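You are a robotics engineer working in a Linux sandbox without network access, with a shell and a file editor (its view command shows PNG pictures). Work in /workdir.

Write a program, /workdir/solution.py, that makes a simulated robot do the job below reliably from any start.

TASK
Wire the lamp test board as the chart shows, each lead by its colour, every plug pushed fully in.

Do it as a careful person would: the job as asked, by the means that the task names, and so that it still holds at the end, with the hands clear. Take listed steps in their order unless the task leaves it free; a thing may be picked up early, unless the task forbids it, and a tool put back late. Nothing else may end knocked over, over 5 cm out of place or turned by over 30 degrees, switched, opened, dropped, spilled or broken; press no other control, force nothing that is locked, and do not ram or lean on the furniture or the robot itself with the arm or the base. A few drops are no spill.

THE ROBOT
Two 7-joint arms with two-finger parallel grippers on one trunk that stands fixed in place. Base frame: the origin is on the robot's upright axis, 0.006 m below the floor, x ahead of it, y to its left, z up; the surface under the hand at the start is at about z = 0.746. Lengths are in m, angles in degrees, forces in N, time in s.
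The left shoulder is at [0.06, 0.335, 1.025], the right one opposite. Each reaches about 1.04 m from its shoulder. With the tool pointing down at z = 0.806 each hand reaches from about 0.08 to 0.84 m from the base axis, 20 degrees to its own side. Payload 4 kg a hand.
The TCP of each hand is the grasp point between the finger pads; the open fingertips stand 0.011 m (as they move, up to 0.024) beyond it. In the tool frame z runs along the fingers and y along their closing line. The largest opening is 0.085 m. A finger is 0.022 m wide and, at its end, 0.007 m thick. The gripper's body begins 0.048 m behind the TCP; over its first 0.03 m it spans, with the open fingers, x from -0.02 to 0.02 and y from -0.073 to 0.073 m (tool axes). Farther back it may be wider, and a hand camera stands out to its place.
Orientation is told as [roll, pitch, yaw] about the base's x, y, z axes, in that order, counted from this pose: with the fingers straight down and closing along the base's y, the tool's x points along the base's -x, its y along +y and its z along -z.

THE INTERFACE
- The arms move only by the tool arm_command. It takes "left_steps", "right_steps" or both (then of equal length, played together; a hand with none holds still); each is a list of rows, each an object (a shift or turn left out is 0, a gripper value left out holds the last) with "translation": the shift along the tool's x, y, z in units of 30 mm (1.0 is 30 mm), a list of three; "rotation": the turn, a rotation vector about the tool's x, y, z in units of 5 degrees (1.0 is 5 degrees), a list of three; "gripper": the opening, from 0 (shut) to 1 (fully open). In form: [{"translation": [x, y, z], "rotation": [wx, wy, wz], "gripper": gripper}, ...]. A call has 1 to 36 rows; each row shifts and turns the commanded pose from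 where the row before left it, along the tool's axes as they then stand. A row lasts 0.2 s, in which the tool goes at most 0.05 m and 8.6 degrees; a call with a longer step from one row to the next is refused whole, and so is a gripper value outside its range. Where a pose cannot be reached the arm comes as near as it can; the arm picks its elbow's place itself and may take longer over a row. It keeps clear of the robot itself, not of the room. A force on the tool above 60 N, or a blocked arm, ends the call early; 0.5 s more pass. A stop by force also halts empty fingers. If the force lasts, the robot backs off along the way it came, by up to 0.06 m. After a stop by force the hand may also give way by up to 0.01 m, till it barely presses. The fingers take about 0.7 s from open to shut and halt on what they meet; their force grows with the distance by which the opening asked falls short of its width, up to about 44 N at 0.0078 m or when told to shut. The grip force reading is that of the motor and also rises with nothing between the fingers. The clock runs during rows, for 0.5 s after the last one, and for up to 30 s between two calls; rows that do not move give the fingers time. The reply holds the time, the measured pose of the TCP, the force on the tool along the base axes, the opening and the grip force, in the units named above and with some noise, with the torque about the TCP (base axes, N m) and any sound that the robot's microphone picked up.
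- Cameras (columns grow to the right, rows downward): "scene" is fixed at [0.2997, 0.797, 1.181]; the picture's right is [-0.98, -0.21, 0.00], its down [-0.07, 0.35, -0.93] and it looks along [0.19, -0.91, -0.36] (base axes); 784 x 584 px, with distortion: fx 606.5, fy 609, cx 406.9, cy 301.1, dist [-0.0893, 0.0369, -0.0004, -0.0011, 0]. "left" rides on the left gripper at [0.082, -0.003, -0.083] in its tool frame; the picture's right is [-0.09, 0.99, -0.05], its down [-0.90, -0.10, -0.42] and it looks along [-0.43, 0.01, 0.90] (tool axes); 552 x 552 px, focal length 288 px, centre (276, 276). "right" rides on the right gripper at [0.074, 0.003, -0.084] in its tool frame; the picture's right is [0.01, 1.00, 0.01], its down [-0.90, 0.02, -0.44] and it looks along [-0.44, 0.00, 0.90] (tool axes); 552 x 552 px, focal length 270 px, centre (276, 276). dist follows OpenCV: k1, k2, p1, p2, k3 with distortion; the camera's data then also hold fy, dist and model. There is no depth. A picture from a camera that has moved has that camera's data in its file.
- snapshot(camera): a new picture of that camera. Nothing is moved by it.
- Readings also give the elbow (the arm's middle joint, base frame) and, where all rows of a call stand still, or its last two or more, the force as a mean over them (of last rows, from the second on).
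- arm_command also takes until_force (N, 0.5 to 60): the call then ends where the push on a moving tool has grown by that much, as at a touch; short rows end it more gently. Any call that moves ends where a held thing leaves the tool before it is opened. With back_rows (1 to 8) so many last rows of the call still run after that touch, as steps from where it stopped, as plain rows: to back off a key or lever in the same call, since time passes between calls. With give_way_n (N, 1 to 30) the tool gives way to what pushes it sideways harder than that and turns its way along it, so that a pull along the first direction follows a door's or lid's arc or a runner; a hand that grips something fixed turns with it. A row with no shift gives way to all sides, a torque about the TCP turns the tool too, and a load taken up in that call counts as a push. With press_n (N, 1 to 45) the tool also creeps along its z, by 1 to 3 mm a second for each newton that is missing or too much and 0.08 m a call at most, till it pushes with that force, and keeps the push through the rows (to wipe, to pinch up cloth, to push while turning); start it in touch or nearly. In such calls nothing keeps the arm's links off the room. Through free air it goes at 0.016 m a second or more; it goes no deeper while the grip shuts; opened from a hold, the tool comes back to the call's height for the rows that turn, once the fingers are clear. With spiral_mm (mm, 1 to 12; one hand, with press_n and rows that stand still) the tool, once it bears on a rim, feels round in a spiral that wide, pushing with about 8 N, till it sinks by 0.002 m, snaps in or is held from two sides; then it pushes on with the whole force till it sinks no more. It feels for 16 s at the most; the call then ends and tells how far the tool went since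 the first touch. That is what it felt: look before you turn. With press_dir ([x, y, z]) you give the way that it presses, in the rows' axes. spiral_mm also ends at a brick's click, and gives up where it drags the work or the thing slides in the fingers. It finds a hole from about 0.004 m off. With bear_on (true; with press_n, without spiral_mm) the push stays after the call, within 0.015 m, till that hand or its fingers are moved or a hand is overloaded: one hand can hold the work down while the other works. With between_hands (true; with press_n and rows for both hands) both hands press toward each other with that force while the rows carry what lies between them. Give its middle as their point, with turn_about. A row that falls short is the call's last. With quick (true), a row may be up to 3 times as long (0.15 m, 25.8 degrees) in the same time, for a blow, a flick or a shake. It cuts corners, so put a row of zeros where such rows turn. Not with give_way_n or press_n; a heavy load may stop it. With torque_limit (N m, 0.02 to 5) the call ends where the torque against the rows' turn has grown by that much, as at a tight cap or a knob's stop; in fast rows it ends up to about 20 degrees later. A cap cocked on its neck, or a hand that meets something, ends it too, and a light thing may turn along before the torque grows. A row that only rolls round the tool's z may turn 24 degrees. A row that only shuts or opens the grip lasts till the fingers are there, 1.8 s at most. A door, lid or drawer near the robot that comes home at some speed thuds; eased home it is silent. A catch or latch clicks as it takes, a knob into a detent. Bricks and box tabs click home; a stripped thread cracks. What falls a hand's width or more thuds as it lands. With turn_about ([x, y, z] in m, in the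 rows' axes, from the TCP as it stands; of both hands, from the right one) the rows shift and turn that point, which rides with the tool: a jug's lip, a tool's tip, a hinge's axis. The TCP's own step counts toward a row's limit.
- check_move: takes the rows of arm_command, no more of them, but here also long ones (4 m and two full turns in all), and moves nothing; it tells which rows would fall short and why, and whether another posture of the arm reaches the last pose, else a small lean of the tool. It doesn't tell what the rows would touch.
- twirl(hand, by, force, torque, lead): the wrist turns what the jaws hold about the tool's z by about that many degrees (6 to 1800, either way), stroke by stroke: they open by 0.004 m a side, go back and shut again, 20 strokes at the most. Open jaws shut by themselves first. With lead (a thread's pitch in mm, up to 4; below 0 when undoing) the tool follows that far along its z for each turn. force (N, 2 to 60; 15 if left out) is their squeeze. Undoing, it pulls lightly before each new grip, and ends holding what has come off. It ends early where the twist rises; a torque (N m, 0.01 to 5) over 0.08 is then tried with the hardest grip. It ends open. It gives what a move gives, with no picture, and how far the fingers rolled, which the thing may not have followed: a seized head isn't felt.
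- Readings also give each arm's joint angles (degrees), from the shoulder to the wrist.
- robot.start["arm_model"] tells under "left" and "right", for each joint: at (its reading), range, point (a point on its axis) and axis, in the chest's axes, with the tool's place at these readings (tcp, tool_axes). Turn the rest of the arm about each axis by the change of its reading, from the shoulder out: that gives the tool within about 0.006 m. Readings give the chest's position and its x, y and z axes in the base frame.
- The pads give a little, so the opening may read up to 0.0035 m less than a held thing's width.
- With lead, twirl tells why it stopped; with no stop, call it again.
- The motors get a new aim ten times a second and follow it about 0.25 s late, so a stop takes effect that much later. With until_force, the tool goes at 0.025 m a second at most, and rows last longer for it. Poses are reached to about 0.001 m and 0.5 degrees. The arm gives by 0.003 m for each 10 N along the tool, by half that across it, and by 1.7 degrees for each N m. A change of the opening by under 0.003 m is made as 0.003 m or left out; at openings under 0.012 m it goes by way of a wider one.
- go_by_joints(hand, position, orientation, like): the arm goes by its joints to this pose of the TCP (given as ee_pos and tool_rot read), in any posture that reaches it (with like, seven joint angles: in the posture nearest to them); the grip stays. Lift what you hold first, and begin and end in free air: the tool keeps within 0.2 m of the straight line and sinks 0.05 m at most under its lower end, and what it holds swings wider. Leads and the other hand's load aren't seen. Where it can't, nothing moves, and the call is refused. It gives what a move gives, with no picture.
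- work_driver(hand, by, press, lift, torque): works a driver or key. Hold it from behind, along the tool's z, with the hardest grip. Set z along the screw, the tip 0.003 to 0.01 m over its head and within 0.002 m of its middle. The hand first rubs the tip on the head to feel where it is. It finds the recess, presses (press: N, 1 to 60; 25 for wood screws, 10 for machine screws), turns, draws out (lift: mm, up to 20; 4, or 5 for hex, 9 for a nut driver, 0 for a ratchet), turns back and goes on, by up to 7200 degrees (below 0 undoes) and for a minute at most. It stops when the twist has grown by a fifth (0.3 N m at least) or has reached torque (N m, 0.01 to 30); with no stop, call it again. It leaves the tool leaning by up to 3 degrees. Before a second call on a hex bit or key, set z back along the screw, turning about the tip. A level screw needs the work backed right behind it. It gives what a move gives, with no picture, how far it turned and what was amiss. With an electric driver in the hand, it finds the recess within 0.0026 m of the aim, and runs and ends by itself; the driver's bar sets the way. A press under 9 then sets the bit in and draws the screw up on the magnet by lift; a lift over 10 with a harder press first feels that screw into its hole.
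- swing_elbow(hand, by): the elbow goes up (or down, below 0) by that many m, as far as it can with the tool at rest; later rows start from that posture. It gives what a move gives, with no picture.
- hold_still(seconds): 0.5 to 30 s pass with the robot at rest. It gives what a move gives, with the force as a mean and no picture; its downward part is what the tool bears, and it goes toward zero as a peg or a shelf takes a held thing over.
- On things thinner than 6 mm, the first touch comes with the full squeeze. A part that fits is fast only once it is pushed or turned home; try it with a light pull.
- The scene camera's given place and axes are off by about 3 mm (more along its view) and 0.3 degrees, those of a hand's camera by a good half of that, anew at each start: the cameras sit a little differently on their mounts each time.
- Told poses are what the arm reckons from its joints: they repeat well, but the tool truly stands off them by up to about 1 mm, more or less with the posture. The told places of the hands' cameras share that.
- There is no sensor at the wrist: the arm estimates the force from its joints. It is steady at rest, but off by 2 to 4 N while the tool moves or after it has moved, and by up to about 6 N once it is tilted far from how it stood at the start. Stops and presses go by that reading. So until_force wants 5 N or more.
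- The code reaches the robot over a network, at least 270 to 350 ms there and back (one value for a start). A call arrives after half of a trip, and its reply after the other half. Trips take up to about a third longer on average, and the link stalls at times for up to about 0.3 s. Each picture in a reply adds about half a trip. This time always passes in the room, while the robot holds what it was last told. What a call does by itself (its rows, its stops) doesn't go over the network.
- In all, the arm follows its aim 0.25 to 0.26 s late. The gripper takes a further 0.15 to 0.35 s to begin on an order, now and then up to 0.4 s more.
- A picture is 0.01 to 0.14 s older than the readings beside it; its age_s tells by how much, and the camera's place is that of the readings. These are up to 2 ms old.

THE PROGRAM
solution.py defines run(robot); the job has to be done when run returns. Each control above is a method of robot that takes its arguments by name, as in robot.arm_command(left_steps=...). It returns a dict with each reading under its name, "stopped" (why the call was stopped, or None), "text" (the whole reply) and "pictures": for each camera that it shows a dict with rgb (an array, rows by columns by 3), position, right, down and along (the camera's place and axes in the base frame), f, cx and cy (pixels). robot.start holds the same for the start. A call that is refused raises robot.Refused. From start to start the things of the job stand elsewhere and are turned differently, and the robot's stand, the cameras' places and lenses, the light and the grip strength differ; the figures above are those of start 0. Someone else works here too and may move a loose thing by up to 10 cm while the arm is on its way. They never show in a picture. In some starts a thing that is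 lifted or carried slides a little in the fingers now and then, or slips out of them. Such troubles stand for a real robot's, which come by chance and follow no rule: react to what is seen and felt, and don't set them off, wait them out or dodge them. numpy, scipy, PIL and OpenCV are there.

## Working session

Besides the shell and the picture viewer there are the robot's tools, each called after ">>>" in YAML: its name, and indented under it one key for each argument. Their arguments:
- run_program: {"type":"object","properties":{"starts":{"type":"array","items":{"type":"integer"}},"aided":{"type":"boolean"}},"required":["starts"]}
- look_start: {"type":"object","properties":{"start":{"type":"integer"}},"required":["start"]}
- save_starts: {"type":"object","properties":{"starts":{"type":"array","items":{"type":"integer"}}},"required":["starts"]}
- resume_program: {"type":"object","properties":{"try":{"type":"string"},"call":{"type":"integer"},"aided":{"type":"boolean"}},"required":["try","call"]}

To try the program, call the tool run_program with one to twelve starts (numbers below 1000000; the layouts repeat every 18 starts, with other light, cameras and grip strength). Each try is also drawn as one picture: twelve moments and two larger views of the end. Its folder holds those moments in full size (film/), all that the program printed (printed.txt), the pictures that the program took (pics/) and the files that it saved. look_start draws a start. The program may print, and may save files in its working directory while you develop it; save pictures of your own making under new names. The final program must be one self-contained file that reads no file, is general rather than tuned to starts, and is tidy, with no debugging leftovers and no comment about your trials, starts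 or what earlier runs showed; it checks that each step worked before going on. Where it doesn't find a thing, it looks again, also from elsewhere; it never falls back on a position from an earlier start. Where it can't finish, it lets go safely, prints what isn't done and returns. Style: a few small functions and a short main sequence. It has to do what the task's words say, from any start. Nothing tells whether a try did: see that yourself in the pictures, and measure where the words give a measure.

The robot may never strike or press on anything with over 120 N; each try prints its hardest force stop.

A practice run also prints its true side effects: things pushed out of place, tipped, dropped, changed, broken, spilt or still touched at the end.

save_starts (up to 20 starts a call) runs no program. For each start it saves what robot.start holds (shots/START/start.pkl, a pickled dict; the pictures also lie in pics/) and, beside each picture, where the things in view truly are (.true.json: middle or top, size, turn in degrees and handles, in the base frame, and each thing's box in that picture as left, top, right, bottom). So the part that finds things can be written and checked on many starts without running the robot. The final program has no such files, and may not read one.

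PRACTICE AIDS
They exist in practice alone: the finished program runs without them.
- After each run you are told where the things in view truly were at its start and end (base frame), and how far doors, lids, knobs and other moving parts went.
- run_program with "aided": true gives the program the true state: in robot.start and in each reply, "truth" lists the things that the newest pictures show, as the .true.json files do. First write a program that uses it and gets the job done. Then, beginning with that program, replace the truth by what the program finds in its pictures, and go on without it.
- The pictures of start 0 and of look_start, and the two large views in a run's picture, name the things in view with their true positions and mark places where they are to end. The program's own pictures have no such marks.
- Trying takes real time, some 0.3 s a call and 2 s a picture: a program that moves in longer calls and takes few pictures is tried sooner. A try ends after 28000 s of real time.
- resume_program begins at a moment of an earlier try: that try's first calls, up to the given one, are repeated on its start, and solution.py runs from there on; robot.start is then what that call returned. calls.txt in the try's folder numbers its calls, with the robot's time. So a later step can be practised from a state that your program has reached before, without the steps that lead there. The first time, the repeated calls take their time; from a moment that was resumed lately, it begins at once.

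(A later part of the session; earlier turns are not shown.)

```bash
cd /workdir && cat src/c_chart.py src/d_plugs.py
```

```text
# ---------------------------------------------------------------- the chart

def chart_order(picture):
    """The colours of the chart's terminals from left to right, or None if they can't be read.

    A cut that crosses two wires of every strong colour lies just under the terminals.
    The wires are evenly spaced there, and the white ones fill the two gaps.
    """
    hues, saturation, value = picture.shades
    hues = np.where((saturation > 0.27) & (value > 0.4), hues, -1)
    across = np.arange(0.45, -0.45, -0.001)
    votes = {}
    for height, slope in product(np.arange(0.5, 0.15, -0.003), (-0.08, 0, 0.08)):
        cut = np.column_stack([np.full_like(across, 0.25), across, height + slope * across])
        labels = picture.sample(hues, cut, order=0, outside=-1)
        wires = []
        for index, name in enumerate(HUES):
            runs = ndimage.find_objects(ndimage.label(labels == index)[0])
            wires += [((run.start + run.stop) / 2, name) for run, in runs if 3 <= run.stop - run.start < 25]
        wires.sort()
        if sorted(name for _, name in wires) != sorted(2 * list(HUES)):
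            continue
        places = np.array([place for place, _ in wires])
        spacing = np.median(np.diff(places))
        steps = np.diff(places) / spacing
        slots = np.r_[0, np.cumsum(np.round(steps))].astype(int)
        if np.abs(steps - np.round(steps)).max() > 0.3 or steps.min() < 0.5 or slots[-1] >= SOCKETS:
            continue
        white = picture.sample(value, cut)
        along = np.polyfit(slots, places, 2)
        orders = []
        for first in range(slots[-1] - SOCKETS + 1, 1):
            row = range(first, first + SOCKETS)
            gaps = np.polyval(along, np.setdiff1d(row, slots))
            named = dict(zip(slots, (name for _, name in wires)))
            orders.append((np.interp(gaps, np.arange(len(white)), white).sum(),
                           tuple(named.get(slot, "white") for slot in row)))
        order = max(orders)[1]
        votes[order] = votes.get(order, 0) + 1
    return max(votes, key=votes.get) if votes and max(votes.values()) >= 3 else None


def read_chart(hand):
    for place, lean, yaw in [([-0.04, -0.02, 0.36], 66, 0), ([-0.07, -0.02, 0.39], 66, -10),
                             ([-0.07, 0.02, 0.39], 66, 10), ([-0.02, 0, 0.33], 72, 0)]:
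        hand.move(risen(hand.pose(), 0.2), hand_pose(place, lean, yaw))
        order = chart_order(hand.look())
        if order:
            return order
    raise Trouble("the chart could not be read")


# ---------------------------------------------------------------- seeing plugs and cords

@lru_cache
def body_edges():
    """Points along the edges of a plug's body, inside their rounding, and the faces that meet there."""
    half = np.array([HALF_LENGTH, HALF_WIDTH, HALF_WIDTH]) - ROUNDING
    edges = []
    for axis, count in enumerate((5, 3, 3)):
        along, first, second = np.roll(np.eye(3), -axis, axis=0)
        for a, b, share in product((-1, 1), (-1, 1), np.linspace(-0.85, 0.85, count)):
            edges.append([(share * along + a * first + b * second) * half, a * first, b * second])
    return np.array(edges).transpose(1, 0, 2)


def plug_pose(plug):
    """A plug is told by the middle of its body and the yaw, rise and roll of its pin."""
    return frame(plug[:3], heading(*plug[3:]))


def plug_match(picture, layer, plugs, scale, margin):
    """How well the outline of each of these plugs fits a colour layer of the picture."""
    places, axes = plugs[:, :3], heading(*plugs[:, 3:].T)
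    sight = unit(np.einsum("ni,nij->nj", picture.pose[:3, 3] - places, axes))

    def seen(local, source=layer):
        return picture.sample(source, places[:, None] + scale * local @ axes.transpose(0, 2, 1))

    core, first, second = body_edges()
    a, b = (sight @ first.T)[..., None], (sight @ second.T)[..., None]
    outward = unit(first * abs(b) + second * abs(a))
    on_rim = (a * b < 0)[..., 0]
    inner, outer = seen(core + outward * (ROUNDING - margin)), seen(core + outward * (ROUNDING + margin))
    body = ((inner - 0.8 * outer) * on_rim).sum(1) / np.maximum(on_rim.sum(1), 1)

    aside = unit(np.cross(sight, [1, 0, 0]))[:, None]

    def rod(stations, radii, source):
        middle, radii = np.outer(stations, [1, 0, 0]), np.reshape(radii, (-1, 1))
        return sum(seen(middle + side * aside * np.maximum(radii - margin, 0), source)
                   - seen(middle + side * aside * (radii + margin), source) for side in (-1, 1)).mean(1) / 2

    boot = rod(-HALF_LENGTH - np.array([0.005, 0.009, 0.014]), [0.0033, 0.0029, CORD_RADIUS], layer)
    pin = rod(HALF_LENGTH + np.array([0.008, 0.012]), [0.0018] * 2, picture.layers["white"])
    beyond = rod(HALF_LENGTH + PIN + np.array([0.004, 0.008]), [CORD_RADIUS] * 2, layer)
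    return body + 0.35 * boot + 0.15 * pin - 0.2 * np.maximum(beyond, 0)


def climb(score, start, spread, rounds=10):
    """Maximises the score of a plug by a random search that narrows."""
    random = np.random.default_rng(0)
    best, spread = np.array(start, float), np.array(spread, float)
    for _ in range(rounds):
        tried = np.vstack([best, best + spread * random.normal(size=(200, len(best)))])
        elite = tried[np.argsort(-score(tried))[:12]]
        best, spread = elite[:4].mean(0), 0.4 * spread + 0.5 * elite.std(0)
    return score(best[None])[0], best


def overlapping(plug, places):
    return (np.abs(into(plug_pose(plug), places)) < [0.02, 0.008, 0.009]).all(-1)


def plug_scorer(pictures, colour, scale, margin=0.0013):
    """Rates plugs by their outlines in the pictures, and a little by how flat they lie on the mat."""
    def score(plugs):
        match = np.mean([plug_match(p, p.layers[colour], plugs, scale, margin) for p in pictures], axis=0)
        lowest = plugs[:, 2] - HALF_WIDTH - HALF_LENGTH * np.abs(np.sin(np.radians(plugs[:, 4])))
        return match - 0.001 * np.abs(plugs[:, 4:]).sum(1) - ramp(lowest, -0.003, -0.02)
    return score


def best_two(fits):
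    plugs = []
    for quality, plug in sorted(fits, key=lambda fit: -fit[0]):
        if quality > 0.5 and not any(overlapping(other, plug[:3]) for other in plugs):
            plugs.append(plug)
            log("  plug", round(quality, 2), (plug * [1e3, 1e3, 1e3, 1, 1, 1]).round(1))
    return plugs[:2]


def fit_plugs(pictures, colour, seeds, scale):
    """Likely plugs around the seeds, with their scores. In a single picture they count as lying flat."""
    if not len(seeds):
        return []
    seeds = np.random.default_rng(0).permutation(seeds)[:260]
    tried = np.array([[*seed, yaw, 0, 0] for seed in seeds for yaw in range(-180, 180, 15)])
    tried = tried[np.argsort(-plug_scorer(pictures, colour, scale, 0.0025)(tried))]
    spread = np.array([0.002, 0.002, 0.003, 8, 12, 10]) * (1 if len(pictures) > 1 else [1, 1, 0, 1, 0, 0])
    fits = []
    while len(tried) and len(fits) < 6:
        fits.append(climb(plug_scorer(pictures, colour, scale), tried[0], spread))
        turned = np.abs(wrapped(tried[:, 3] - tried[0, 3])) > 40
        tried = tried[turned | ~(overlapping(tried[0], tried[:, :3]) | overlapping(fits[-1][1], tried[:, :3]))]
    return fits


def carve(pictures, points):
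    """The lead colour's index at each point, or -1. Near the mat, one picture may show it hidden."""
    labels = np.sort([p.sample(p.labels, points, order=0, outside=-1) for p in pictures], axis=0)
    middle = labels[len(labels) // 2]
    agreeing = (labels == middle).sum(0) + (points[..., 2] < 0.013)
    on_board = (points[..., 0] > -0.005) & (np.abs(points[..., 1]) < HALF_BOARD)
    return np.where((labels[0] >= 0) & (agreeing >= len(pictures)) & ~on_board, middle, -1)


def thick(mask):
    """Those cells of a grid where the mask is wider than a cord."""
    return ndimage.binary_erosion(mask, np.ones((4, 4, 1)))


def corded_groups(mask):
    """Numbers those groups of cells of a flat grid that hold some length of cord."""
    def opened(size):
        return cv2.morphologyEx(np.uint8(mask), cv2.MORPH_OPEN, disc(size))

    slim = mask[..., 0] & (cv2.dilate(opened(17), disc(11)) == 0)
    cord = slim & (opened(2) > cv2.dilate(opened(5), disc(5)))
    groups, count = ndimage.label(cv2.dilate(np.uint8(slim), disc(15)))
    return (groups * slim * (np.bincount(groups[cord], minlength=count + 1) > 20)[groups])[..., None]


def map_leads(pictures, colours, scale):
    """For each colour that is found, the cells of the mat that its lead covers and its plugs; and all covered cells."""
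    nearest = np.argmin([np.abs(MAT[..., 1] - picture.pose[1, 3]) for picture in pictures], axis=0)
    labels = np.choose(nearest, [carve([picture], MAT) for picture in pictures])
    leads = {}
    for colour in colours:
        groups = corded_groups(labels == COLOURS.index(colour))
        log("lead", colour)
        plugs = best_two([fit for i, picture in enumerate(pictures)
                          for fit in fit_plugs([picture], colour, MAT[thick(groups) & (nearest == i)], scale)])
        if plugs:
            own = [groups[overlapping(plug, MAT)].max(initial=0) for plug in plugs]
            leads[colour] = Lead(np.isin(groups, own) & (groups > 0), plugs)
    return leads, labels >= 0


def lies_on(upper, lower):
    """Whether the upper lead's cells join pieces of the lower one."""
    pieces, _ = ndimage.label(lower.cells, np.ones((3, 3, 3)))
    large = lower.cells & (np.bincount(pieces.ravel()) > 15)[pieces]
    joined, _ = ndimage.label(lower.cells | ndimage.binary_dilation(upper.cells, iterations=2), np.ones((3, 3, 3)))
    return len(set(joined[large])) < len(set(pieces[large]))


def scan(hand, colour, place, filled, scale):
    """Looks closely at a place from three sides: the loose plugs of that colour and all that lies there."""
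    pictures = []
    for side in np.copysign(1, hand.pose()[1, 3] - place[1]) * np.array([1, 0, -1]):
        x, y = place[0] + (-0.05 if side else 0.03), place[1] + 0.075 * side
        low = side and (x < -0.07 or abs(y) > HALF_BOARD + 0.1)
        hand.travel(hand_pose([x, y, 0.1 if low else 0.19], 10 * abs(side), -22 * side), opening=FULL_OPENING)
        pictures.append(hand.look())
    span = np.arange(-0.12, 0.12, 0.002)
    points = grid(place[0] + span - 0.02, place[1] + span, np.arange(0.002, 0.07, 0.002))
    labels = carve(pictures, points)
    in_sockets = (points[..., 0] > -0.04) & (points[..., 2] > 0.022) & (np.abs(points[..., 1]) < HALF_BOARD)
    own = (labels == COLOURS.index(colour)) & ~in_sockets
    plugs = best_two(fit_plugs(pictures, colour, points[thick(own)], scale))
    # Carving leaves a ridge on top of each thing, so the topmost layer is dropped.
    solid = (labels >= 0) & (np.roll(labels, -1, axis=2) >= 0)
    for socket in filled:
        x, y, z = np.moveaxis(np.abs(points - socket), -1, 0)
        solid |= np.maximum(y, z) < np.interp(x, [0.027, 0.028, 0.045, 0.046], [HALF_WIDTH, 0.004, 0.003, 0])
    return Sight(pictures, plugs, points[solid], own[solid])


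def trace_cord(points, start, direction, length):
    """Places and directions every 5 mm along the cord that runs through the points."""
    stations, place, missed = [], start, 0
    for _ in range(int(length / 0.005)):
        step = 0.005 * direction
        near = points[np.linalg.norm(points - place - step, axis=1) < 0.006] - place - step
        missed = 0 if len(near) >= 3 else missed + 1
        if missed > 4:
            break
        if not missed:
            step = step + near.mean(0) - (near.mean(0) @ direction) * direction
            direction = unit(direction + 0.5 * unit(step))
            stations.append((place + step, direction))
        place = place + step
    return stations


def held_plug(picture, colour, guess, scale):
    """Measures the pose of the plug in the fingers, starting from a guess."""
    hues, saturation, value = picture.shades
    if colour == "white":
        strength = np.maximum(0.6 * value - 0.3, 0) * ramp(saturation, 0.3, 0.15)
    else:
        strength = saturation * value * (hues == COLOURS.index(colour))
    layer = strength / np.maximum(cv2.dilate(strength, disc(7)), 0.4)
    start = np.array([*guess[:3, 3], 0, np.degrees(np.arcsin(guess[2, 0])), 0])
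    ray = unit(start[:3] - picture.pose[:3, 3])

    def score(plugs):
        strayed = np.abs(plugs - start) @ [2, 10, 4, 0, 0.003, 0] + 20 * np.abs((plugs - start)[:, :3] @ ray)
        return plug_match(picture, layer, plugs, scale, 0.001) - strayed

    quality, plug = climb(score, start, [0.004, 0.0007, 0.003, 0, 10, 0], rounds=14)
    log("  held", round(quality, 2), (plug * [1e3, 1e3, 1e3, 1, 1, 1]).round(1), "d", ((plug - start) * [1e3, 1e3, 1e3, 1, 1, 1]).round(1)); note("held", picture.index, colour, start, plug)
    if quality < 0.35:
        raise Trouble(f"no {colour} plug is seen in the fingers")
    settled, unmoved = climb(score, start, [0.0007, 0.0007, 0.0007, 0, 0, 0], rounds=4)
    log("  unmoved", round(quality - settled, 3), ((unmoved - start) * 1e3).round(1)[:3])
    return plug_pose(plug if quality > settled + 0.08 else unmoved)


def plug_gap(picture, colour, socket, scale):
    """How far a plug of that colour, seen from above, stands out of the socket; None if there is none."""
    home = np.array([*(socket - [HALF_LENGTH * scale, 0, 0]), 0, 0, 0])
    quality, plug = climb(plug_scorer([picture], colour, scale), home, [0.005, 0.002, 0, 2, 0, 10])
    log("  gap", colour, round(quality, 2), ((plug - home) * [1e3, 1e3, 1e3, 1, 1, 1]).round(1)); note("gap", picture.index, colour, plug)
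    return home[0] - plug[0] if quality > 0.45 and overlapping(home, plug[:3]) else None
```

```bash
cd /workdir && cat src/e_grasp.py src/f_insert.py
```

```text
# ---------------------------------------------------------------- taking hold

def hits_board(pose, opening):
    """Whether the gripper would touch the board or the parts on top of it."""
    hull = [[a * half_x, b * (half_y + opening / 2), -back]
            for (back, half_x, half_y), a, b in product(GRIPPER_HULL, (-1, 1), (-1, 0, 1))]
    x, y, z = out_of(pose, hull).T
    inside = (x > -0.004) & (z < FACE_HEIGHT + 0.005) | (x > 0.012) & (z < 0.16)
    return (inside & (np.abs(y) < HALF_BOARD + 0.008)).any()


def fit_fingers(pose, half, things, target):
    """The best grasp at this pose, each finger keeping the gap with which it meets least on its way in."""
    local = into(pose, things)
    passed = (np.abs(local[:, 0]) < HALF_FINGER + 0.001) & (local[:, 2] < 0)
    local, things = local[passed], things[passed]
    plugged_in = (things[:, 0] > -0.046) & (np.abs(things[:, 2] - SOCKET_HEIGHT) < 0.008)
    firm = np.where(plugged_in, 5, np.where(things[:, 2] > 0.018, 0.3, 1))
    gaps = np.array([[0.0015], [0.0025], [0.004], [0.006]])
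    cost, chosen = 0, []
    for side in (1, -1):
        beyond = side * local[:, 1] - half - gaps
        trapped = (side * local[:, 1] >= 0) & (beyond < 0)
        landed = (beyond >= 0) * ramp(beyond, FINGER_END + 0.002, FINGER_END - 0.001)
        wedged = (beyond >= 0) & (beyond < FINGER_END - 0.4 * local[:, 2])
        costs = (trapped + firm * landed + np.where(plugged_in, 2, 0.04) * wedged).sum(1) / 20 + [1, 0.4, 0.1, 0]
        cost += costs.min()
        chosen.append(gaps[costs.argmin(), 0])
    pose, opening = pose @ frame([0, (chosen[0] - chosen[1]) / 2, 0]), 2 * half + sum(chosen)
    return Grasp(cost + 100 * hits_board(pose, opening), pose, opening, target)


def tip_height(lean, clearance):
    """The fingertips' height at which their lower corner keeps this clearance from the mat."""
    return clearance + HALF_FINGER * abs(np.sin(np.radians(lean)))


def plug_grasps(hand, sight, plug, scale):
    """Ways to take a plug by its body. Fingers that are set askew turn it as they shut."""
    along, across, _ = into(frame(plug[:3], heading(plug[3])), sight.points).T
    width = np.interp(along, [-0.06, -0.03, -0.019, -0.017, 0.017, 0.018], [12, 7, 6.5, 9, 9, 0]) / 1000
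    itself = sight.own & (np.abs(across) < width) & (sight.points[:, 2] < plug[2] + 0.02)
    pin = (along > 0.01) & (along < 0.03) & (np.abs(across) < 0.003) & (sight.points[:, 2] < plug[2] + 0.006)
    things = sight.points[~itself & ~pin & (np.hypot(along, across) < 0.07)]
    grasps = []
    for skew, back, lean, up in product((0, -10, 10, -22, 22, -35, 35), (0.004, 0.001, 0.008, 0.011),
                                        (16, 9, 26), (0, 0.004)):
        x, y, z = out_of(plug_pose(plug), [-back, 0, 0])
        lean = lean + np.clip(plug[4], -20, 15)
        pose = hand_pose([x, y, max(z - 0.006, tip_height(lean, 0.0008)) + up], lean, plug[3] + skew)
        turn = np.radians(abs(skew))
        half = scale * HALF_WIDTH * (1 / np.cos(turn) + 0.4 * abs(np.sin(np.radians(2 * plug[5]))))
        grasp = fit_fingers(pose, half + HALF_FINGER * np.tan(turn), things, plug)
        awkward = abs(skew) / 25 + 130 * abs(back - 0.004) + abs(lean - plug[4] - 16) / 30 + 300 * up
        grasps.append(grasp._replace(cost=grasp.cost + awkward + 2 * hand.strain(pose) ** 2))
    return grasps


def cord_grasps(hand, sight, plug):
    """Ways to pinch the cord a little behind a plug."""
    pose = plug_pose(plug)
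    stations = trace_cord(sight.points[sight.own], out_of(pose, [-HALF_LENGTH - BOOT, 0, 0]), -pose[:3, 0], 0.13)
    if not stations:
        return []
    squash = [1, 1, 0.5]
    line = np.array([out_of(pose, [-HALF_LENGTH - BOOT / 2, 0, 0])] + [place for place, _ in stations])
    itself = sight.own & (cKDTree(line * squash).query(sight.points * squash)[0] < 0.0058)
    grasps = []
    for (place, direction), skew, lean in product(stations[1:-2], (0, -15, 15), (2, 12)):
        yaw = wrapped(2 * yaw_of(direction)) / 2 + skew
        pinch = hand_pose([*place[:2], max(place[2] - 0.009, tip_height(lean, -0.0005))], lean, yaw)
        half = CORD_RADIUS + 0.001 + HALF_FINGER * np.tan(np.radians(abs(skew)))
        grasp = fit_fingers(pinch, half, sight.points[~itself], plug)
        awkward = abs(skew) / 40 + lean / 25 + 20 * np.linalg.norm(place - plug[:3])
        grasps.append(grasp._replace(cost=grasp.cost + awkward + 2 * hand.strain(pinch) ** 2))
    return grasps


def easiest(hand, grasps, limit):
    """The cheapest grasp under the limit that the arm reaches, or None."""
    for grasp in sorted(grasps, key=lambda grasp: grasp.cost)[:24:3]:
        log("  grasp", round(grasp.cost, 2), (grasp.pose[:3, 3] * 1000).round(1), "yaw", round(yaw_of(grasp.pose[:3, 1]) - 90), "open", round(grasp.opening * 1000, 1))
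        if grasp.cost > limit:
            break
        if hand.reaches(backed(grasp.pose, 0.06), grasp.pose):
            return grasp
    return None


def shut_on(hand, grasp):
    """Lowers the open fingers into the grasp, shuts them and tells their opening."""
    hand.move(backed(grasp.pose, 0.012), step=0.01, until_force=15)
    if not hand.move(grasp.pose, step=0.003, until_force=8) and hand.pose()[2, 3] > grasp.pose[2, 3] + 0.0055:
        raise Trouble("the fingers came down on something")
    return hand.grip(0)


def take_plug(hand, sight, grasp, colour, scale):
    """Takes the plug after a last look at it; tells its pose in the fingers."""
    hand.travel(backed(grasp.pose, 0.055), opening=grasp.opening)
    picture = hand.look()
    before = np.median([plug_scorer([p], colour, scale)(grasp.target[None]) for p in sight.pictures])
    quality, plug = climb(plug_scorer([picture], colour, scale), grasp.target, [0.001, 0.001, 0, 2, 0, 0], rounds=5)
    drift = into(plug_pose(grasp.target), plug[:3])
    log("  last look", round(before, 2), round(quality, 2), (drift * 1000).round(1)); note("grasp", picture.index, colour, tuple(grasp))
    if quality < 0.45 * before or abs(drift[1]) > 0.003:
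        raise Trouble(f"the {colour} plug is no longer where it was seen")
    width = shut_on(hand, grasp._replace(pose=grasp.pose @ frame([0, drift[1] / 2, 0])))
    if not 0.009 < width < 0.0138:
        raise Trouble(f"the fingers did not shut on the {colour} plug alone")
    x, _, z = into(hand.pose(), grasp.target[:3])
    lying = frame(out_of(hand.pose(), [x, 0, z]), heading(yaw_of(hand.pose()[:3, 1]) - 90, plug[4]))
    return np.linalg.inv(hand.pose()) @ lying


def let_go(hand, opening=0.022):
    hand.grip(max(opening, hand.read("gripper_width") + 0.008))
    hand.move(backed(hand.pose(), 0.06), step=0.015)


def set_down(hand):
    """Lowers what the fingers may hold and leaves it there."""
    if hand.read("grip_force") > 10 and hand.read("gripper_width") > 0.002:
        x, _, z = hand.pose()[:3, 3]
        away = shifted(hand.pose(), [min(-0.07 - x, 0) if z > 0.02 else 0, 0, 0])
        hand.move(away, shifted(away, [0, 0, min(0.008 - z, 0)]), step=0.01, until_force=12)
    if hand.pose()[2, 3] < 0.06:
        let_go(hand)


def roomy_shift(sight, grasp, anchor):
    """The shift and turn that bring the grasp's plug to the most room; anchor is its mate's place."""
    plug = grasp.target
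    along, across, _ = into(plug_pose(plug), sight.points).T
    itself = sight.own & (np.abs(across) < 0.009) & (along < 0.02)
    others = cKDTree(np.vstack([sight.points[~itself, :2], [[1, 1]]]))
    pivot = frame(grasp.pose[:3, 3])
    turn = pivot @ frame(turn=heading(np.clip(-wrapped(plug[3]) / 2, -50, 50))) @ np.linalg.inv(pivot)

    def merit(shift):
        body = out_of(shift @ plug_pose(plug), np.outer([-0.02, -0.01, 0, 0.01], [1, 0, 0]))
        room = min(others.query(body[:, :2])[0].min(), 0.03)
        x, y = body[2, :2]
        stretch = 0 if anchor is None else max(abs(y - anchor[1]) - 0.085, 0)
        return room - max(x + 0.045, 0) - max(-0.15 - x, 0) / 2 - stretch - 0.1 * np.hypot(x - plug[0], y - plug[1])

    return max((shifted(turn, [x, y, 0]) for x in (-0.06, -0.03, -0.015, 0, 0.03) for y in np.arange(-0.08, 0.081, 0.01)
                if np.hypot(x, y) > 0.025), key=merit)


def move_aside(hand, sight, grasp, anchor):
    """Pinches the lead and lays its plug down where there is more room."""
    hand.travel(backed(grasp.pose, 0.055), opening=grasp.opening)
    note("grasp", hand.look().index, "cord", tuple(grasp))
    if shut_on(hand, grasp) < 0.001:
        raise Trouble("the fingers missed the cord")
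    start = hand.pose()
    goal = roomy_shift(sight, grasp, anchor) @ start
    log("  aside", (start[:3, 3] * 1000).round(), (goal[:3, 3] * 1000).round())
    hand.move(*(shifted(pose, [0, 0, 0.018]) for pose in (start, goal)), shifted(goal, [0, 0, 0.003]),
              step=0.01, until_force=10)
    let_go(hand, 0.015)


# ---------------------------------------------------------------- plugging in

def before_socket(socket, hold, gap, scale):
    """The hand's pose that holds the plug in line with the socket, its pin's tip this gap short of the face."""
    return frame(socket - [gap + scale * (HALF_LENGTH + PIN), 0, 0]) @ np.linalg.inv(hold)


def haul(hand, *poses):
    """Carries the plug through the poses, and stops if its lead catches."""
    hand.move(*poses, step=0.02, until_force=12)
    if hand.read("gripper_width") < 0.008:
        raise Trouble("the plug slipped out of the fingers")
    if hand.readings["stopped"]:
        raise Trouble("the lead is caught")


def lay_mate(hand, axes, landing):
    """Lifts the whole lead clear of the others and lowers it at that y, so that its hanging plug lies down."""
    haul(hand, risen(hand.pose(), HANGING))
    hand.move(*(frame([x, landing, HANGING - drop], axes) for x, drop in [(-0.04, 0), (-0.05, 0.05), (-0.11, 0.16)]),
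              step=0.011)


def bear_down(holder, idle, pull, count=3):
    """That many rows, which bring the holding hand nearer to its firmest press and to that pull."""
    felt, here = holder.force() - idle, holder.pose()[:3, 3]
    change = 0.00045 * (felt - [np.clip(pull, 0, 0.62 * abs(felt[2])), 0, 36])
    aimed = holder.pose(aimed=True)
    give = aimed[:3, 3] - here + unit(change) * min(np.linalg.norm(change), 0.012)
    give[2] = max(give[2], -np.sqrt(max(MOST_GIVE ** 2 - give[:2] @ give[:2], 0)))
    rows, holder.aim = holder.rows([frame(here + give, aimed[:3, :3])], 0.007)
    return rows + [{}] * (count - len(rows))


@contextmanager
def board_held(holder, socket):
    """Presses the shut fingers on the front edge of the board's top; yields their force reading in free air."""
    for aside, yaw, roll in [(0.058, 25, 45), (0.06, 25, 57), (0.06, 8, 50), (0.08, 40, 57), (0.1, 30, 66)]:
        touch = hand_pose([socket[0] + 0.005, socket[1] + aside * holder.side, FACE_HEIGHT + 0.011], 0,
                          yaw * holder.side, -roll * holder.side)
        above = shifted(backed(touch, 0.08), [0, 0, 0.055])
        if holder.reaches(above, touch):
            break
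        log("  holder variant fails", aside, yaw, roll)
    else:
        raise Trouble("the other hand can't reach the board")
    holder.go(above, opening=0)
    try:
        holder.go(touch, step=0.015)
        idle = holder.force()
        for _ in range(2):
            holder.command(bear_down(holder, idle, 5))
        if (holder.force() - idle)[2] < 6:
            raise Trouble("the other hand did not meet the board")
        yield idle
    finally:
        holder.move(holder.pose(), backed(holder.pose(), 0.02), above, step=0.02)


def snapped(hand):
    return any(line.startswith("heard") and "snap" in line for line in hand.readings["text"].splitlines())


def way_to_go(hand, home):
    return home[0, 3] - hand.pose()[0, 3]


def find_hole(hand, home):
    """Feels for the socket with the pin; home is the hand's pose with the plug fully in."""
    hand.command([{}] * 3, press_n=11, press_dir=hand.pose()[0, :3].tolist(), spiral_mm=8)
    hand.aim = hand.tcp()
    log("  felt", round(way_to_go(hand, home) * 1e3, 1), ((hand.pose() - home)[1:3, 3] * 1e3).round(1), snapped(hand), (hand.readings["stopped"] or "")[28:70])
    if way_to_go(hand, home) > PIN - 0.003 and "sank" not in hand.readings["text"]:
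        raise Trouble("the pin did not find its socket")


def rocking(hand, socket, shift):
    """Rows that shift the hand's aim and rock the plug once round its pin, so that the pin doesn't bind."""
    aimed = shifted(hand.pose(aimed=True), shift)
    pin = np.linalg.inv(hand.pose()) @ frame(socket)
    turns = [frame(turn=heading(2 * np.sin(phase), 3 * np.cos(phase))) for phase in np.arange(8) * np.pi / 4]
    rows, hand.aim = hand.rows([aimed @ pin @ turn @ np.linalg.inv(pin) for turn in turns] + [aimed, aimed], 1.0)
    return rows


def press_home(hand, socket, home, idle):
    """Pushes harder step by step till the plug snaps in; gives up if the board or the holding hand slides."""
    holder = hand.other
    rest, slack = holder.pose()[0, 3], np.clip(hand.force(), -3, 3)
    for _ in range(24):
        force = hand.force() - slack
        log("   press", force.round(), "holder", (holder.force() - idle).round(), "to go", round(way_to_go(hand, home) * 1e3, 1), "holder moved", round((holder.pose()[0, 3] - rest) * 1e3, 1))
        sliding = way_to_go(hand, home) < -0.004 or abs(holder.pose()[0, 3] - rest) > 0.004
        if snapped(hand) or sliding or -force[0] > FIRMEST:
            break
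        if (holder.force() - idle)[2] < 14:
            holder.command(bear_down(holder, idle, 5))
            continue
        rows = rocking(hand, socket, [0.0028, *np.clip(0.0002 * force[1:], -0.001, 0.001)])
        hand.command(rows, **{f"{holder.name}_steps": bear_down(holder, idle, 2 - force[0], len(rows))})
    log("  HOME" if snapped(hand) else "  NOT HOME", force.round(), round(way_to_go(hand, home) * 1e3, 1))


def plug_in(hand, socket, home):
    """Pushes the held plug in while the other hand holds the board, and lets go; tells whether it snapped in."""
    with board_held(hand.other, socket) as idle:
        if way_to_go(hand, home) > PIN - 0.003:
            find_hole(hand, home)
        press_home(hand, socket, home, idle)
        heard = snapped(hand)
        hand.move(hand.pose(), step=0.008)
    let_go(hand)
    return heard
```

```bash
cd /workdir && cat src/g_main.py src/dev.py
```

```text
# ---------------------------------------------------------------- the job

class Bench:
    """The hands, the chart and the sockets that are done."""

    def __init__(self, robot):
        left = Hand(robot, "left")
        self.hands = [left, left.other]
        self.scale, self.chart, self.done = 1.0, (), set()
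        self.setbacks = Counter()

    @property
    def sockets(self):
        return socket_places(self.scale)

    def open_sockets(self, *colours):
        return [i for i, name in enumerate(self.chart) if name in colours and i not in self.done]

    def hand_for(self, spot, sockets=()):
        """The hand that is better placed for a spot (x, y, yaw), and to carry from there to these sockets.

        The other hand makes room. Beside the sockets it must find the board under it.
        """
        pose = hand_pose([*spot[:2], 0.02], 15, spot[2])
        poses = [pose] + [way for socket in sockets for way in (risen(pose, HANGING), hand_pose(socket, 15))]

        def effort(hand):
            unheld = any(socket[1] * hand.side < 0.1 - HALF_BOARD for socket in sockets)
            return unheld, sum(hand.strain(pose) ** 2 - hand.side * (hand.board @ pose)[1, 3] for pose in poses)

        hand = min(self.hands, key=effort)
        hand.other.park()
        return hand

    def look_down(self, x, y, z):
        hand = self.hand_for((x, y, 0))
        hand.travel(hand_pose([x, y, z], 0), opening=FULL_OPENING)
        return hand.look()

    def follow_board(self, pictures, reach):
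        """Moves the board's frame to where the pictures show the board; tells by how much."""
        empty = self.sockets[self.open_sockets(*COLOURS)]
        shift = board_shift(pictures, empty, reach)
        for hand in self.hands:
            hand.board = hand.board @ shift
        for picture in pictures:
            picture.pose = np.linalg.inv(shift) @ picture.pose
        return np.abs(out_of(shift, empty) - empty).max(initial=0)


def get_bearings(bench):
    """Finds the board with both hands, till they agree on it, and reads the chart."""
    for hand in bench.hands:
        hand.park()
    for board, scale in board_guesses(bench.hands):
        scales = []
        for hand in bench.hands:
            hand.board = board
        for hand in bench.hands:
            hand.other.park()
            scales.append(calibrate(hand, scale))
        if all(scales) and np.abs(hand.board - hand.other.board).max() < 0.02:
            bench.scale = np.mean(scales)
            _STATE["scale"] = bench.scale
            bench.chart = read_chart(bench.hand_for((-0.05, 0, 0)))
            return
    raise Trouble("the row of sockets was not found")


def survey(bench, colours):
    """Finds the board anew and maps these leads from above, and from other places if one is missing."""
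    leads = {}
    for x, stops in [(-0.11, (0.39, 0.13, -0.13, -0.39)), (-0.03, (-0.48, -0.24, 0, 0.24, 0.48))]:
        pictures = [bench.look_down(x, y, 0.24) for y in stops]
        bench.follow_board(pictures, 0.15)
        note("survey", pictures[0].index, len(pictures))
        found, covered = map_leads(pictures, colours, bench.scale)
        leads.update(found)
        if len(leads) == len(colours):
            break
    if not leads:
        raise Trouble("no loose lead is seen")
    return leads, covered


def next_colour(bench, leads):
    """The lead that drags the fewest others along and whose loop will cover the fewest loose plugs."""
    def cost(colour):
        left, right = bench.sockets[bench.open_sockets(colour), 1]
        others = [lead for name, lead in leads.items() if name != colour]
        covered = sum(ramp(abs(y - (left + right) / 2) - (left - right) / 2, 0.03, 0.01) * ramp(x, -0.22, -0.05)
                      for lead in others for x, y, *_ in lead.plugs)
        return covered + 2 * sum(lies_on(lead, leads[colour]) for lead in others) + bench.setbacks[colour] // 2 * 3

    return min(leads, key=cost)


def free_landing(clutter, y, side):
    """Where to lower a lead beside its socket at y, so that its loose plug swings out to a free spot on that side."""
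    taken = MAT[clutter & (np.abs(MAT[..., 0] + 0.11) < 0.04), 1]
    return min(y + side * np.array([0.03, 0.01, 0.05, 0.07]),
               key=lambda landing: ramp(np.abs(taken - landing - 0.05 * side), 0.04, 0.015).sum() // 40)


def fetch_plug(bench, colour, near):
    """Takes a loose plug of the colour near these places, first making room for it if need be.

    Tells the hand, the plug's pose in it and the side to which the lead bends.
    """
    for attempt in range(4):
        middle = np.mean(near, axis=0) if np.ptp(near, axis=0)[:2].max() < 0.14 else near[0]
        hand = bench.hand_for((*middle[:2], np.clip(middle[3], -80, 80)), bench.sockets[bench.open_sockets(colour)])
        sight = scan(hand, colour, middle, bench.sockets[list(bench.done)], bench.scale)
        note("scan", sight.pictures[0].index, colour, middle, sight.plugs)
        near = sight.plugs
        grasps = [grasp for plug in near for grasp in plug_grasps(hand, sight, plug, bench.scale)]
        grasp = easiest(hand, grasps, 1 if bench.setbacks[colour] and not attempt else 3.5)
        if grasp:
            bend = sum(into(plug_pose(grasp.target), plug[:3])[1] for plug in near)
            return hand, take_plug(hand, sight, grasp, colour, bench.scale), 1 if bend > 0 else -1
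        pinch = easiest(hand, [grasp for plug in near for grasp in cord_grasps(hand, sight, plug)], 20)
        if not pinch:
            break
        mates = [plug for plug in near if plug is not pinch.target]
        mates += [bench.sockets[i] for i in bench.done if bench.chart[i] == colour]
        move_aside(hand, sight, pinch, mates[-1] if mates else None)
    raise Trouble(f"no {colour} plug could be taken")


def seat_plug(bench, colour, near, clutter=None):
    """Puts a loose plug into its socket. Given the clutter on the mat, its mate is laid down clear of that."""
    hand, hold, side = fetch_plug(bench, colour, near)
    index = bench.open_sockets(colour)[-(side > 0)]
    socket = bench.sockets[index]
    log("TAKEN", colour, hand.name, "socket", index, "side", side)
    lookout = shifted(before_socket(socket, hold, 0.02, bench.scale), [0, -0.02 * side, 0.06])
    haul(hand, backed(hand.pose(), 0.03), risen(hand.pose(), 0.075))
    if clutter is None:
        haul(hand, lookout)
    else:
        lay_mate(hand, lookout[:3, :3], free_landing(clutter, socket[1], side))
        hand.go(lookout, step=0.012)
    picture = hand.look()
    hold = np.linalg.inv(hand.pose()) @ held_plug(picture, colour, hand.pose() @ hold, bench.scale)
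    if hits_board(before_socket(socket, hold, 0.004 - PIN, bench.scale), 2 * HALF_WIDTH):
        raise Trouble(f"the {colour} plug has slid too far in the fingers")
    if bench.follow_board([picture], 0.1) > 0.015:
        raise Trouble("the board has moved")
    haul(hand, *(before_socket(socket, hold, gap, bench.scale) for gap in (0.015, 0.005)))
    home = plug_in(hand, socket, before_socket(socket, hold, -PIN * bench.scale, bench.scale))
    bench.done.add(index)
    note("seated", picture.index, colour, index)
    for _ in range(3):
        home = home or press_again(bench, index)


def find_mate(bench, colour):
    """The loose plug of a lead whose other plug is in."""
    y = next(bench.sockets[i, 1] for i in bench.done if bench.chart[i] == colour)
    for x, aside in [(-0.06, 0), (-0.09, 0.1), (-0.09, -0.1)]:
        pictures = [bench.look_down(x, y + aside, 0.2)]
        bench.follow_board(pictures, 0.03)
        lead = map_leads(pictures, [colour], bench.scale)[0].get(colour)
        plugs = [plug for plug in lead.plugs if np.hypot(plug[0], plug[1] - y) > 0.025] if lead else []
        if plugs:
            return plugs[:1]
    return [np.array([-0.08, y, 0, 0, 0, 0])]


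def gaps_near(bench, index):
    """Seen from above, how far the plugs around that socket stand out; missing ones are struck off."""
    picture = bench.look_down(0.05, bench.sockets[index, 1], 0.19)
    gaps = {i: plug_gap(picture, bench.chart[i], bench.sockets[i], bench.scale)
            for i in bench.done if abs(i - index) <= 1}
    bench.done -= {i for i, gap in gaps.items() if gap is None}
    return {i: gap for i, gap in gaps.items() if gap is not None}


def press_again(bench, index):
    """Takes a plug that sits in its socket and presses it home; tells whether it snapped in."""
    socket = bench.sockets[index]
    bench.follow_board([bench.look_down(-0.06, socket[1], 0.2)], 0.03)
    gap = gaps_near(bench, index).get(index)
    if gap is None:
        raise Trouble(f"the {bench.chart[index]} plug did not stay in")
    hand = bench.hand_for((-0.02, socket[1], 0), [socket])
    home = hand_pose(socket - [HALF_LENGTH + 0.004, 0, 0.003], 16)
    grasp = Grasp(0, shifted(home, [-gap, 0, 0]), 0.026, None)
    hand.travel(backed(grasp.pose, 0.055), opening=grasp.opening)
    if shut_on(hand, grasp) < 0.009:
        raise Trouble("the fingers missed the plug")
    return plug_in(hand, socket, shifted(home, [max(0.002 - gap, 0), 0, 0]))


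def all_home(bench):
    """Looks along the row, presses in the plugs that stand out and tells whether all was well."""
    proud = [i for middle in (1, 4, 7, 10, 12) for i, gap in gaps_near(bench, middle).items() if gap > 0.004]
    for index in set(proud):
        press_again(bench, index)
    return not proud and len(bench.done) == SOCKETS


def wire_board(bench, mishaps):
    """Wires lead after lead, a begun one first, and goes on after a mishap; tells whether all plugs are in."""
    for _ in range(24):
        begun, loose = ([name for name in COLOURS if len(bench.open_sockets(name)) == left] for left in (1, 2))
        colour = min(begun, key=lambda name: bench.setbacks[name], default=None)
        try:
            if loose and (not colour or bench.setbacks[colour] > 2):
                leads, covered = survey(bench, loose)
                colour = next_colour(bench, leads)
                log("LEAD", colour)
                seat_plug(bench, colour, leads[colour].plugs, covered & ~leads[colour].cells)
            if colour:
                seat_plug(bench, colour, find_mate(bench, colour))
            elif all_home(bench):
                return True
        except mishaps as trouble:
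            log("TROUBLE", trouble); print(trouble)
            bench.setbacks[colour] += 1
            for hand in bench.hands:
                set_down(hand)
    return False


def run(robot):
    bench = Bench(robot)
    get_bearings(bench)
    print(wire_board(bench, (Trouble, robot.Refused)))
    for hand in bench.hands:
        hand.park()
    print("done", len(bench.done))
import pickle as _pk, time as _tm
np.set_printoptions(suppress=True, linewidth=200, precision=4)
_LOG = open("log.txt", "w"); _PICS = []; _STATE = {}
def log(*a):
    print(f"[p{len(_PICS)}]", *a, file=_LOG, flush=True)
_look = Hand.look
def _dev_look(self):
    p = _look(self)
    _PICS.append(dict(hand=self.name, pose=p.pose, told=p.told, tip=self.pose(), board=self.board, mount=self.mount_error, width=float(self.read("gripper_width"))))
    p.index = len(_PICS) - 1
    _pk.dump((_PICS, _STATE), open("meta.pkl", "wb"))
    return p
Hand.look = _dev_look
_cmd = Hand.command
def _dev_cmd(self, rows, **o):
    _cmd(self, rows, **o)
    r = self.readings
    extra = [x for x in r["text"].split("\n") if not x.startswith(("left", "right", "chest", "time"))]
    log("   cmd", r["time_s"], self.name[0], len(rows), {k: v for k, v in o.items() if not isinstance(v, list)} or "", (self.pose()[:3, 3] * 1000).round(1), self.read("tool_rot"), "F", (self.read("ft_force") @ self.board[:3, :3]).round(0), "w", self.read("gripper_width"), "q", self.read("joint angles").round().astype(int), [e[:110] for e in extra] or "")
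Hand.command = _dev_cmd
def note(*a):
    _STATE.setdefault("notes", []).append(a)
    _pk.dump((_PICS, _STATE), open("meta.pkl", "wb"))
_park = Hand.park
def _dev_park(self):
    t = self.readings["time_s"]; _park(self)
    if self.readings["time_s"] != t: log("   park", self.readings["time_s"], self.name[0], self.read("joint angles").round().astype(int), self.read("elbow"), self.readings["stopped"] or "")
Hand.park = _dev_park
_follow = Bench.follow_board
def _dev_follow(self, pictures, reach):
    r = _follow(self, pictures, reach)
    for p in pictures: _PICS[p.index]["pose"] = p.pose
    return r
Bench.follow_board = _dev_follow
```

>>> run_program:
  starts: [45,46,56,57,58,51]

```text
start 45: the program ran to its end; ended at 3270 s after 1464 calls; force stops 0; side effects: none; picture: runs/020_start45/film.png
truly, at the start (base frame, m): red lead middle [0.423, 0.329, 0.744]; red plug middle [0.505, 0.375, 0.747], turned -96.0 degrees; red plug middle [0.526, 0.307, 0.747], turned -94.0 degrees; green lead middle [0.435, 0.255, 0.744]; green plug middle [0.535, 0.24, 0.747], turned -108.0 degrees; green plug middle [0.518, 0.218, 0.747], turned -103.0 degrees; white lead middle [0.405, 0.176, 0.744]; white plug middle [0.502, 0.155, 0.747], turned -114.0 degrees; white plug middle [0.486, 0.131, 0.747], turned -102.0 degrees; yellow lead middle [0.436, 0.098, 0.744]; yellow plug middle [0.535, 0.077, 0.747], turned -131.0 degrees; yellow plug middle [0.505, 0.042, 0.747], turned -131.0 degrees; purple lead middle [0.351, 0.03, 0.744]; purple plug middle [0.445, 0.002, 0.747], turned -119.0 degrees; purple plug middle [0.424, -0.035, 0.747], turned -122.0 degrees; orange lead middle [0.399, -0.066, 0.744]
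truly, at the end (base frame, m): red lead middle [0.521, 0.143, 0.76]; red plug middle [0.603, 0.221, 0.777], turned -84.0 degrees; red plug middle [0.615, 0.103, 0.777], turned -84.0 degrees; green lead middle [0.5, 0.269, 0.76]; green plug middle [0.59, 0.3, 0.777], turned -84.0 degrees; green plug middle [0.595, 0.261, 0.777], turned -84.0 degrees; white lead middle [0.53, 0.074, 0.758]; white plug middle [0.611, 0.142, 0.777], turned -84.0 degrees; white plug middle [0.625, 0.024, 0.777], turned -84.0 degrees; yellow lead middle [0.554, 0.101, 0.81]; yellow plug middle [0.608, 0.182, 0.777], turned -84.0 degrees; yellow plug middle [0.62, 0.063, 0.777], turned -84.0 degrees; purple lead middle [0.545, -0.098, 0.761]; purple plug middle [0.633, -0.056, 0.777], turned -84.0 degrees; purple plug middle [0.641, -0.135, 0.777], turned -84.0 degrees; orange lead middle [0.554, -0.203, 0.76]
the left hand did not arrive
the right hand did not arrive
the right hand did not arrive
the fingers came down on something
the orange plug did not stay in
no loose lead is seen
no orange plug could be taken
no loose lead is seen
no loose lead is seen
no orange plug could be taken
no orange plug could be taken
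no loose lead is seen
no orange plug could be taken
no loose lead is seen
no loose lead is seen
no loose lead is seen
no loose lead is seen
no loose lead is seen
False
done 12

start 46: the program ran to its end; ended at 1843 s after 751 calls; force stops 0; side effects: none; picture: runs/020_start46/film.png
truly, at the start (base frame, m): red lead middle [0.401, 0.444, 0.736]; red plug middle [0.496, 0.461, 0.739], turned -102.0 degrees; red plug middle [0.497, 0.424, 0.739], turned -84.0 degrees; green lead middle [0.442, 0.344, 0.736]; green plug middle [0.543, 0.357, 0.739], turned -90.0 degrees; green plug middle [0.528, 0.291, 0.739], turned -109.0 degrees; white lead middle [0.411, 0.153, 0.736]; white plug middle [0.479, 0.229, 0.739], turned -59.0 degrees; white plug middle [0.52, 0.15, 0.739], turned -79.0 degrees; yellow lead middle [0.404, 0.084, 0.736]; yellow plug middle [0.495, 0.133, 0.739], turned -73.0 degrees; yellow plug middle [0.502, 0.066, 0.739], turned -82.0 degrees; purple lead middle [0.462, -0.023, 0.736]; purple plug middle [0.535, 0.032, 0.739], turned -71.0 degrees; purple plug middle [0.562, 0.005, 0.739], turned -66.0 degrees; orange lead middle [0.468, -0.114, 0.736]
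truly, at the end (base frame, m): red lead middle [0.53, 0.294, 0.751]; red plug middle [0.612, 0.364, 0.771], turned -84.0 degrees; red plug middle [0.626, 0.239, 0.771], turned -83.0 degrees; green lead middle [0.512, 0.417, 0.752]; green plug middle [0.603, 0.447, 0.771], turned -84.0 degrees; green plug middle [0.608, 0.405, 0.771], turned -84.0 degrees; white lead middle [0.564, 0.22, 0.788]; white plug middle [0.622, 0.28, 0.771], turned -83.0 degrees; white plug middle [0.635, 0.156, 0.771], turned -84.0 degrees; yellow lead middle [0.533, 0.247, 0.76]; yellow plug middle [0.617, 0.322, 0.771], turned -83.0 degrees; yellow plug middle [0.631, 0.198, 0.771], turned -84.0 degrees; purple lead middle [0.563, 0.041, 0.751]; purple plug middle [0.646, 0.073, 0.771], turned -84.0 degrees; purple plug middle [0.654, -0.01, 0.771], turned -84.0 degrees; orange lead middle [0.568, -0.085, 0.753]
the fingers did not shut on the blue plug alone
the pin did not find its socket
the right hand did not arrive
the right hand did not arrive
True
done 14

start 56: the program ran to its end; ended at 1668 s after 653 calls; force stops 0; side effects: none; picture: runs/020_start56/film.png
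truly, at the start (base frame, m): red lead middle [0.377, 0.328, 0.745]; red plug middle [0.475, 0.358, 0.748], turned -78.0 degrees; red plug middle [0.466, 0.276, 0.748], turned -110.0 degrees; green lead middle [0.436, 0.277, 0.746]; green plug middle [0.538, 0.247, 0.748], turned -128.0 degrees; green plug middle [0.475, 0.181, 0.748], turned -138.0 degrees; white lead middle [0.421, 0.069, 0.745]; white plug middle [0.477, 0.137, 0.748], turned -85.0 degrees; white plug middle [0.526, 0.09, 0.748], turned -61.0 degrees; yellow lead middle [0.417, -0.053, 0.745]; yellow plug middle [0.509, 0.009, 0.748], turned -73.0 degrees; yellow plug middle [0.51, -0.115, 0.748], turned -103.0 degrees; purple lead middle [0.549, -0.067, 0.745]; purple plug middle [0.642, -0.029, 0.748], turned -116.0 degrees; purple plug middle [0.635, -0.134, 0.748], turned -84.0 degrees; orange lead middle [0.496, -0.21, 0.747]
truly, at the end (base frame, m): red lead middle [0.566, 0.07, 0.76]; red plug middle [0.656, 0.128, 0.778], turned -90.0 degrees; red plug middle [0.656, 0.009, 0.778], turned -90.0 degrees; green lead middle [0.564, 0.187, 0.761]; green plug middle [0.657, 0.209, 0.778], turned -90.0 degrees; green plug middle [0.657, 0.168, 0.778], turned -90.0 degrees; white lead middle [0.567, -0.016, 0.761]; white plug middle [0.657, 0.048, 0.778], turned -90.0 degrees; white plug middle [0.657, -0.071, 0.778], turned -90.0 degrees; yellow lead middle [0.566, 0.029, 0.762]; yellow plug middle [0.656, 0.088, 0.778], turned -90.0 degrees; yellow plug middle [0.656, -0.031, 0.778], turned -90.0 degrees; purple lead middle [0.567, -0.195, 0.765]; purple plug middle [0.657, -0.151, 0.778], turned -90.0 degrees; purple plug middle [0.657, -0.232, 0.778], turned -90.0 degrees; orange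 lead middle [0.564, -0.29, 0.765]
the right hand did not arrive
True
done 14

start 57: the program ran to its end; ended at 2017 s after 866 calls; force stops 0; side effects: none; picture: runs/020_start57/film.png
truly, at the start (base frame, m): red lead middle [0.387, 0.48, 0.739]; red plug middle [0.482, 0.522, 0.742], turned -75.0 degrees; red plug middle [0.48, 0.469, 0.742], turned -71.0 degrees; green lead middle [0.434, 0.356, 0.739]; green plug middle [0.512, 0.434, 0.742], turned -48.0 degrees; green plug middle [0.532, 0.317, 0.742], turned -100.0 degrees; white lead middle [0.406, 0.323, 0.741]; white plug middle [0.49, 0.282, 0.743], turned -139.0 degrees; white plug middle [0.46, 0.229, 0.742], turned -140.0 degrees; yellow lead middle [0.465, 0.139, 0.739]; yellow plug middle [0.534, 0.155, 0.742], turned -112.0 degrees; yellow plug middle [0.577, 0.14, 0.742], turned -84.0 degrees; purple lead middle [0.473, 0.047, 0.739]; purple plug middle [0.58, 0.08, 0.742], turned -83.0 degrees; purple plug middle [0.554, 0.018, 0.742], turned -67.0 degrees; orange lead middle [0.386, -0.094, 0.735]
truly, at the end (base frame, m): red lead middle [0.531, 0.285, 0.764]; red plug middle [0.589, 0.361, 0.774], turned -83.0 degrees; red plug middle [0.569, 0.255, 0.744], turned 83.0 degrees; green lead middle [0.489, 0.414, 0.755]; green plug middle [0.579, 0.444, 0.774], turned -83.0 degrees; green plug middle [0.584, 0.403, 0.774], turned -83.0 degrees; white lead middle [0.534, 0.207, 0.761]; white plug middle [0.599, 0.278, 0.774], turned -84.0 degrees; white plug middle [0.613, 0.152, 0.774], turned -85.0 degrees; yellow lead middle [0.526, 0.161, 0.751]; yellow plug middle [0.609, 0.194, 0.774], turned -83.0 degrees; yellow plug middle [0.517, 0.248, 0.743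], turned 19.0 degrees; purple lead middle [0.536, 0.034, 0.757]; purple plug middle [0.622, 0.069, 0.774], turned -84.0 degrees; purple plug middle [0.633, -0.014, 0.774], turned -84.0 degrees; orange lead middle [0.545, -0.088, 0.757]
the right hand did not arrive
the lead is caught
the lead is caught
the right hand did not arrive
the red plug did not stay in
no red plug could be taken
no red plug could be taken
the lead is caught
the lead is caught
the lead is caught
the lead is caught
the lead is caught
the fingers did not shut on the yellow plug alone
the lead is caught
no red plug could be taken
no red plug could be taken
no red plug could be taken
no red plug could be taken
no red plug could be taken
False
done 12

start 58: the program ran to its end; ended at 1363 s after 576 calls; force stops 0; side effects: none; picture: runs/020_start58/film.png
truly, at the start (base frame, m): red lead middle [0.624, 0.284, 0.743]; red plug middle [0.719, 0.241, 0.747], turned -127.0 degrees; red plug middle [0.67, 0.198, 0.747], turned -137.0 degrees; green lead middle [0.494, 0.168, 0.743]; green plug middle [0.57, 0.118, 0.747], turned -152.0 degrees; green plug middle [0.559, 0.095, 0.747], turned -139.0 degrees; white lead middle [0.36, 0.023, 0.743]; white plug middle [0.452, 0.015, 0.747], turned -107.0 degrees; white plug middle [0.442, -0.044, 0.747], turned -109.0 degrees; yellow lead middle [0.391, -0.093, 0.743]; yellow plug middle [0.49, -0.087, 0.747], turned -101.0 degrees; yellow plug middle [0.481, -0.133, 0.747], turned -101.0 degrees; purple lead middle [0.441, -0.181, 0.743]; purple plug middle [0.537, -0.149, 0.747], turned -79.0 degrees; purple plug middle [0.536, -0.192, 0.747], turned -84.0 degrees; orange lead middle [0.286, -0.315, 0.743]
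truly, at the end (base frame, m): red lead middle [0.517, 0.007, 0.76]; red plug middle [0.621, 0.043, 0.778], turned -105.0 degrees; red plug middle [0.588, -0.075, 0.778], turned -106.0 degrees; green lead middle [0.546, 0.117, 0.76]; green plug middle [0.644, 0.122, 0.778], turned -106.0 degrees; green plug middle [0.633, 0.082, 0.778], turned -106.0 degrees; white lead middle [0.497, -0.064, 0.763]; white plug middle [0.599, -0.036, 0.778], turned -105.0 degrees; white plug middle [0.566, -0.153, 0.778], turned -106.0 degrees; yellow lead middle [0.506, -0.031, 0.761]; yellow plug middle [0.61, 0.004, 0.778], turned -105.0 degrees; yellow plug middle [0.577, -0.114, 0.778], turned -106.0 degrees; purple lead middle [0.444, -0.244, 0.759]; purple plug middle [0.544, -0.232, 0.778], turned -106.0 degrees; purple plug middle [0.52, -0.31, 0.778], turned -106.0 degrees; orange lead middle [0.415, -0.344, 0.76]
the board has moved
True
done 14

start 51: the program ran to its end; ended at 1550 s after 639 calls; force stops 0; side effects: none; picture: runs/020_start51/film.png
truly, at the start (base frame, m): red lead middle [0.409, 0.42, 0.741]; red plug middle [0.477, 0.494, 0.744], turned -59.0 degrees; red plug middle [0.514, 0.421, 0.744], turned -72.0 degrees; green lead middle [0.458, 0.336, 0.741]; green plug middle [0.542, 0.276, 0.744], turned -110.0 degrees; green plug middle [0.496, 0.264, 0.744], turned -127.0 degrees; white lead middle [0.409, 0.183, 0.742]; white plug middle [0.495, 0.147, 0.745], turned -121.0 degrees; white plug middle [0.497, 0.194, 0.744], turned -70.0 degrees; yellow lead middle [0.392, 0.09, 0.741]; yellow plug middle [0.499, 0.123, 0.744], turned -85.0 degrees; yellow plug middle [0.471, 0.037, 0.744], turned -102.0 degrees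; purple lead middle [0.431, -0.025, 0.742]; purple plug middle [0.511, 0.03, 0.744], turned -73.0 degrees; purple plug middle [0.525, -0.014, 0.744], turned -73.0 degrees; orange lead middle [0.368, -0.037, 0.743]
truly, at the end (base frame, m): red lead middle [0.487, 0.211, 0.758]; red plug middle [0.569, 0.279, 0.774], turned -82.0 degrees; red plug middle [0.585, 0.163, 0.774], turned -83.0 degrees; green lead middle [0.473, 0.34, 0.757]; green plug middle [0.561, 0.356, 0.774], turned -83.0 degrees; green plug middle [0.565, 0.318, 0.774], turned -83.0 degrees; white lead middle [0.498, 0.133, 0.759]; white plug middle [0.58, 0.201, 0.774], turned -82.0 degrees; white plug middle [0.595, 0.085, 0.774], turned -83.0 degrees; yellow lead middle [0.494, 0.169, 0.755]; yellow plug middle [0.575, 0.24, 0.774], turned -83.0 degrees; yellow plug middle [0.59, 0.124, 0.774], turned -83.0 degrees; purple lead middle [0.521, -0.049, 0.756]; purple plug middle [0.605, 0.008, 0.774], turned -83.0 degrees; purple plug middle [0.614, -0.07, 0.774], turned -83.0 degrees; orange lead middle [0.53, -0.137, 0.756]
the right hand did not arrive
the right hand did not arrive
the fingers did not shut on the blue plug alone
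True
done 14
```

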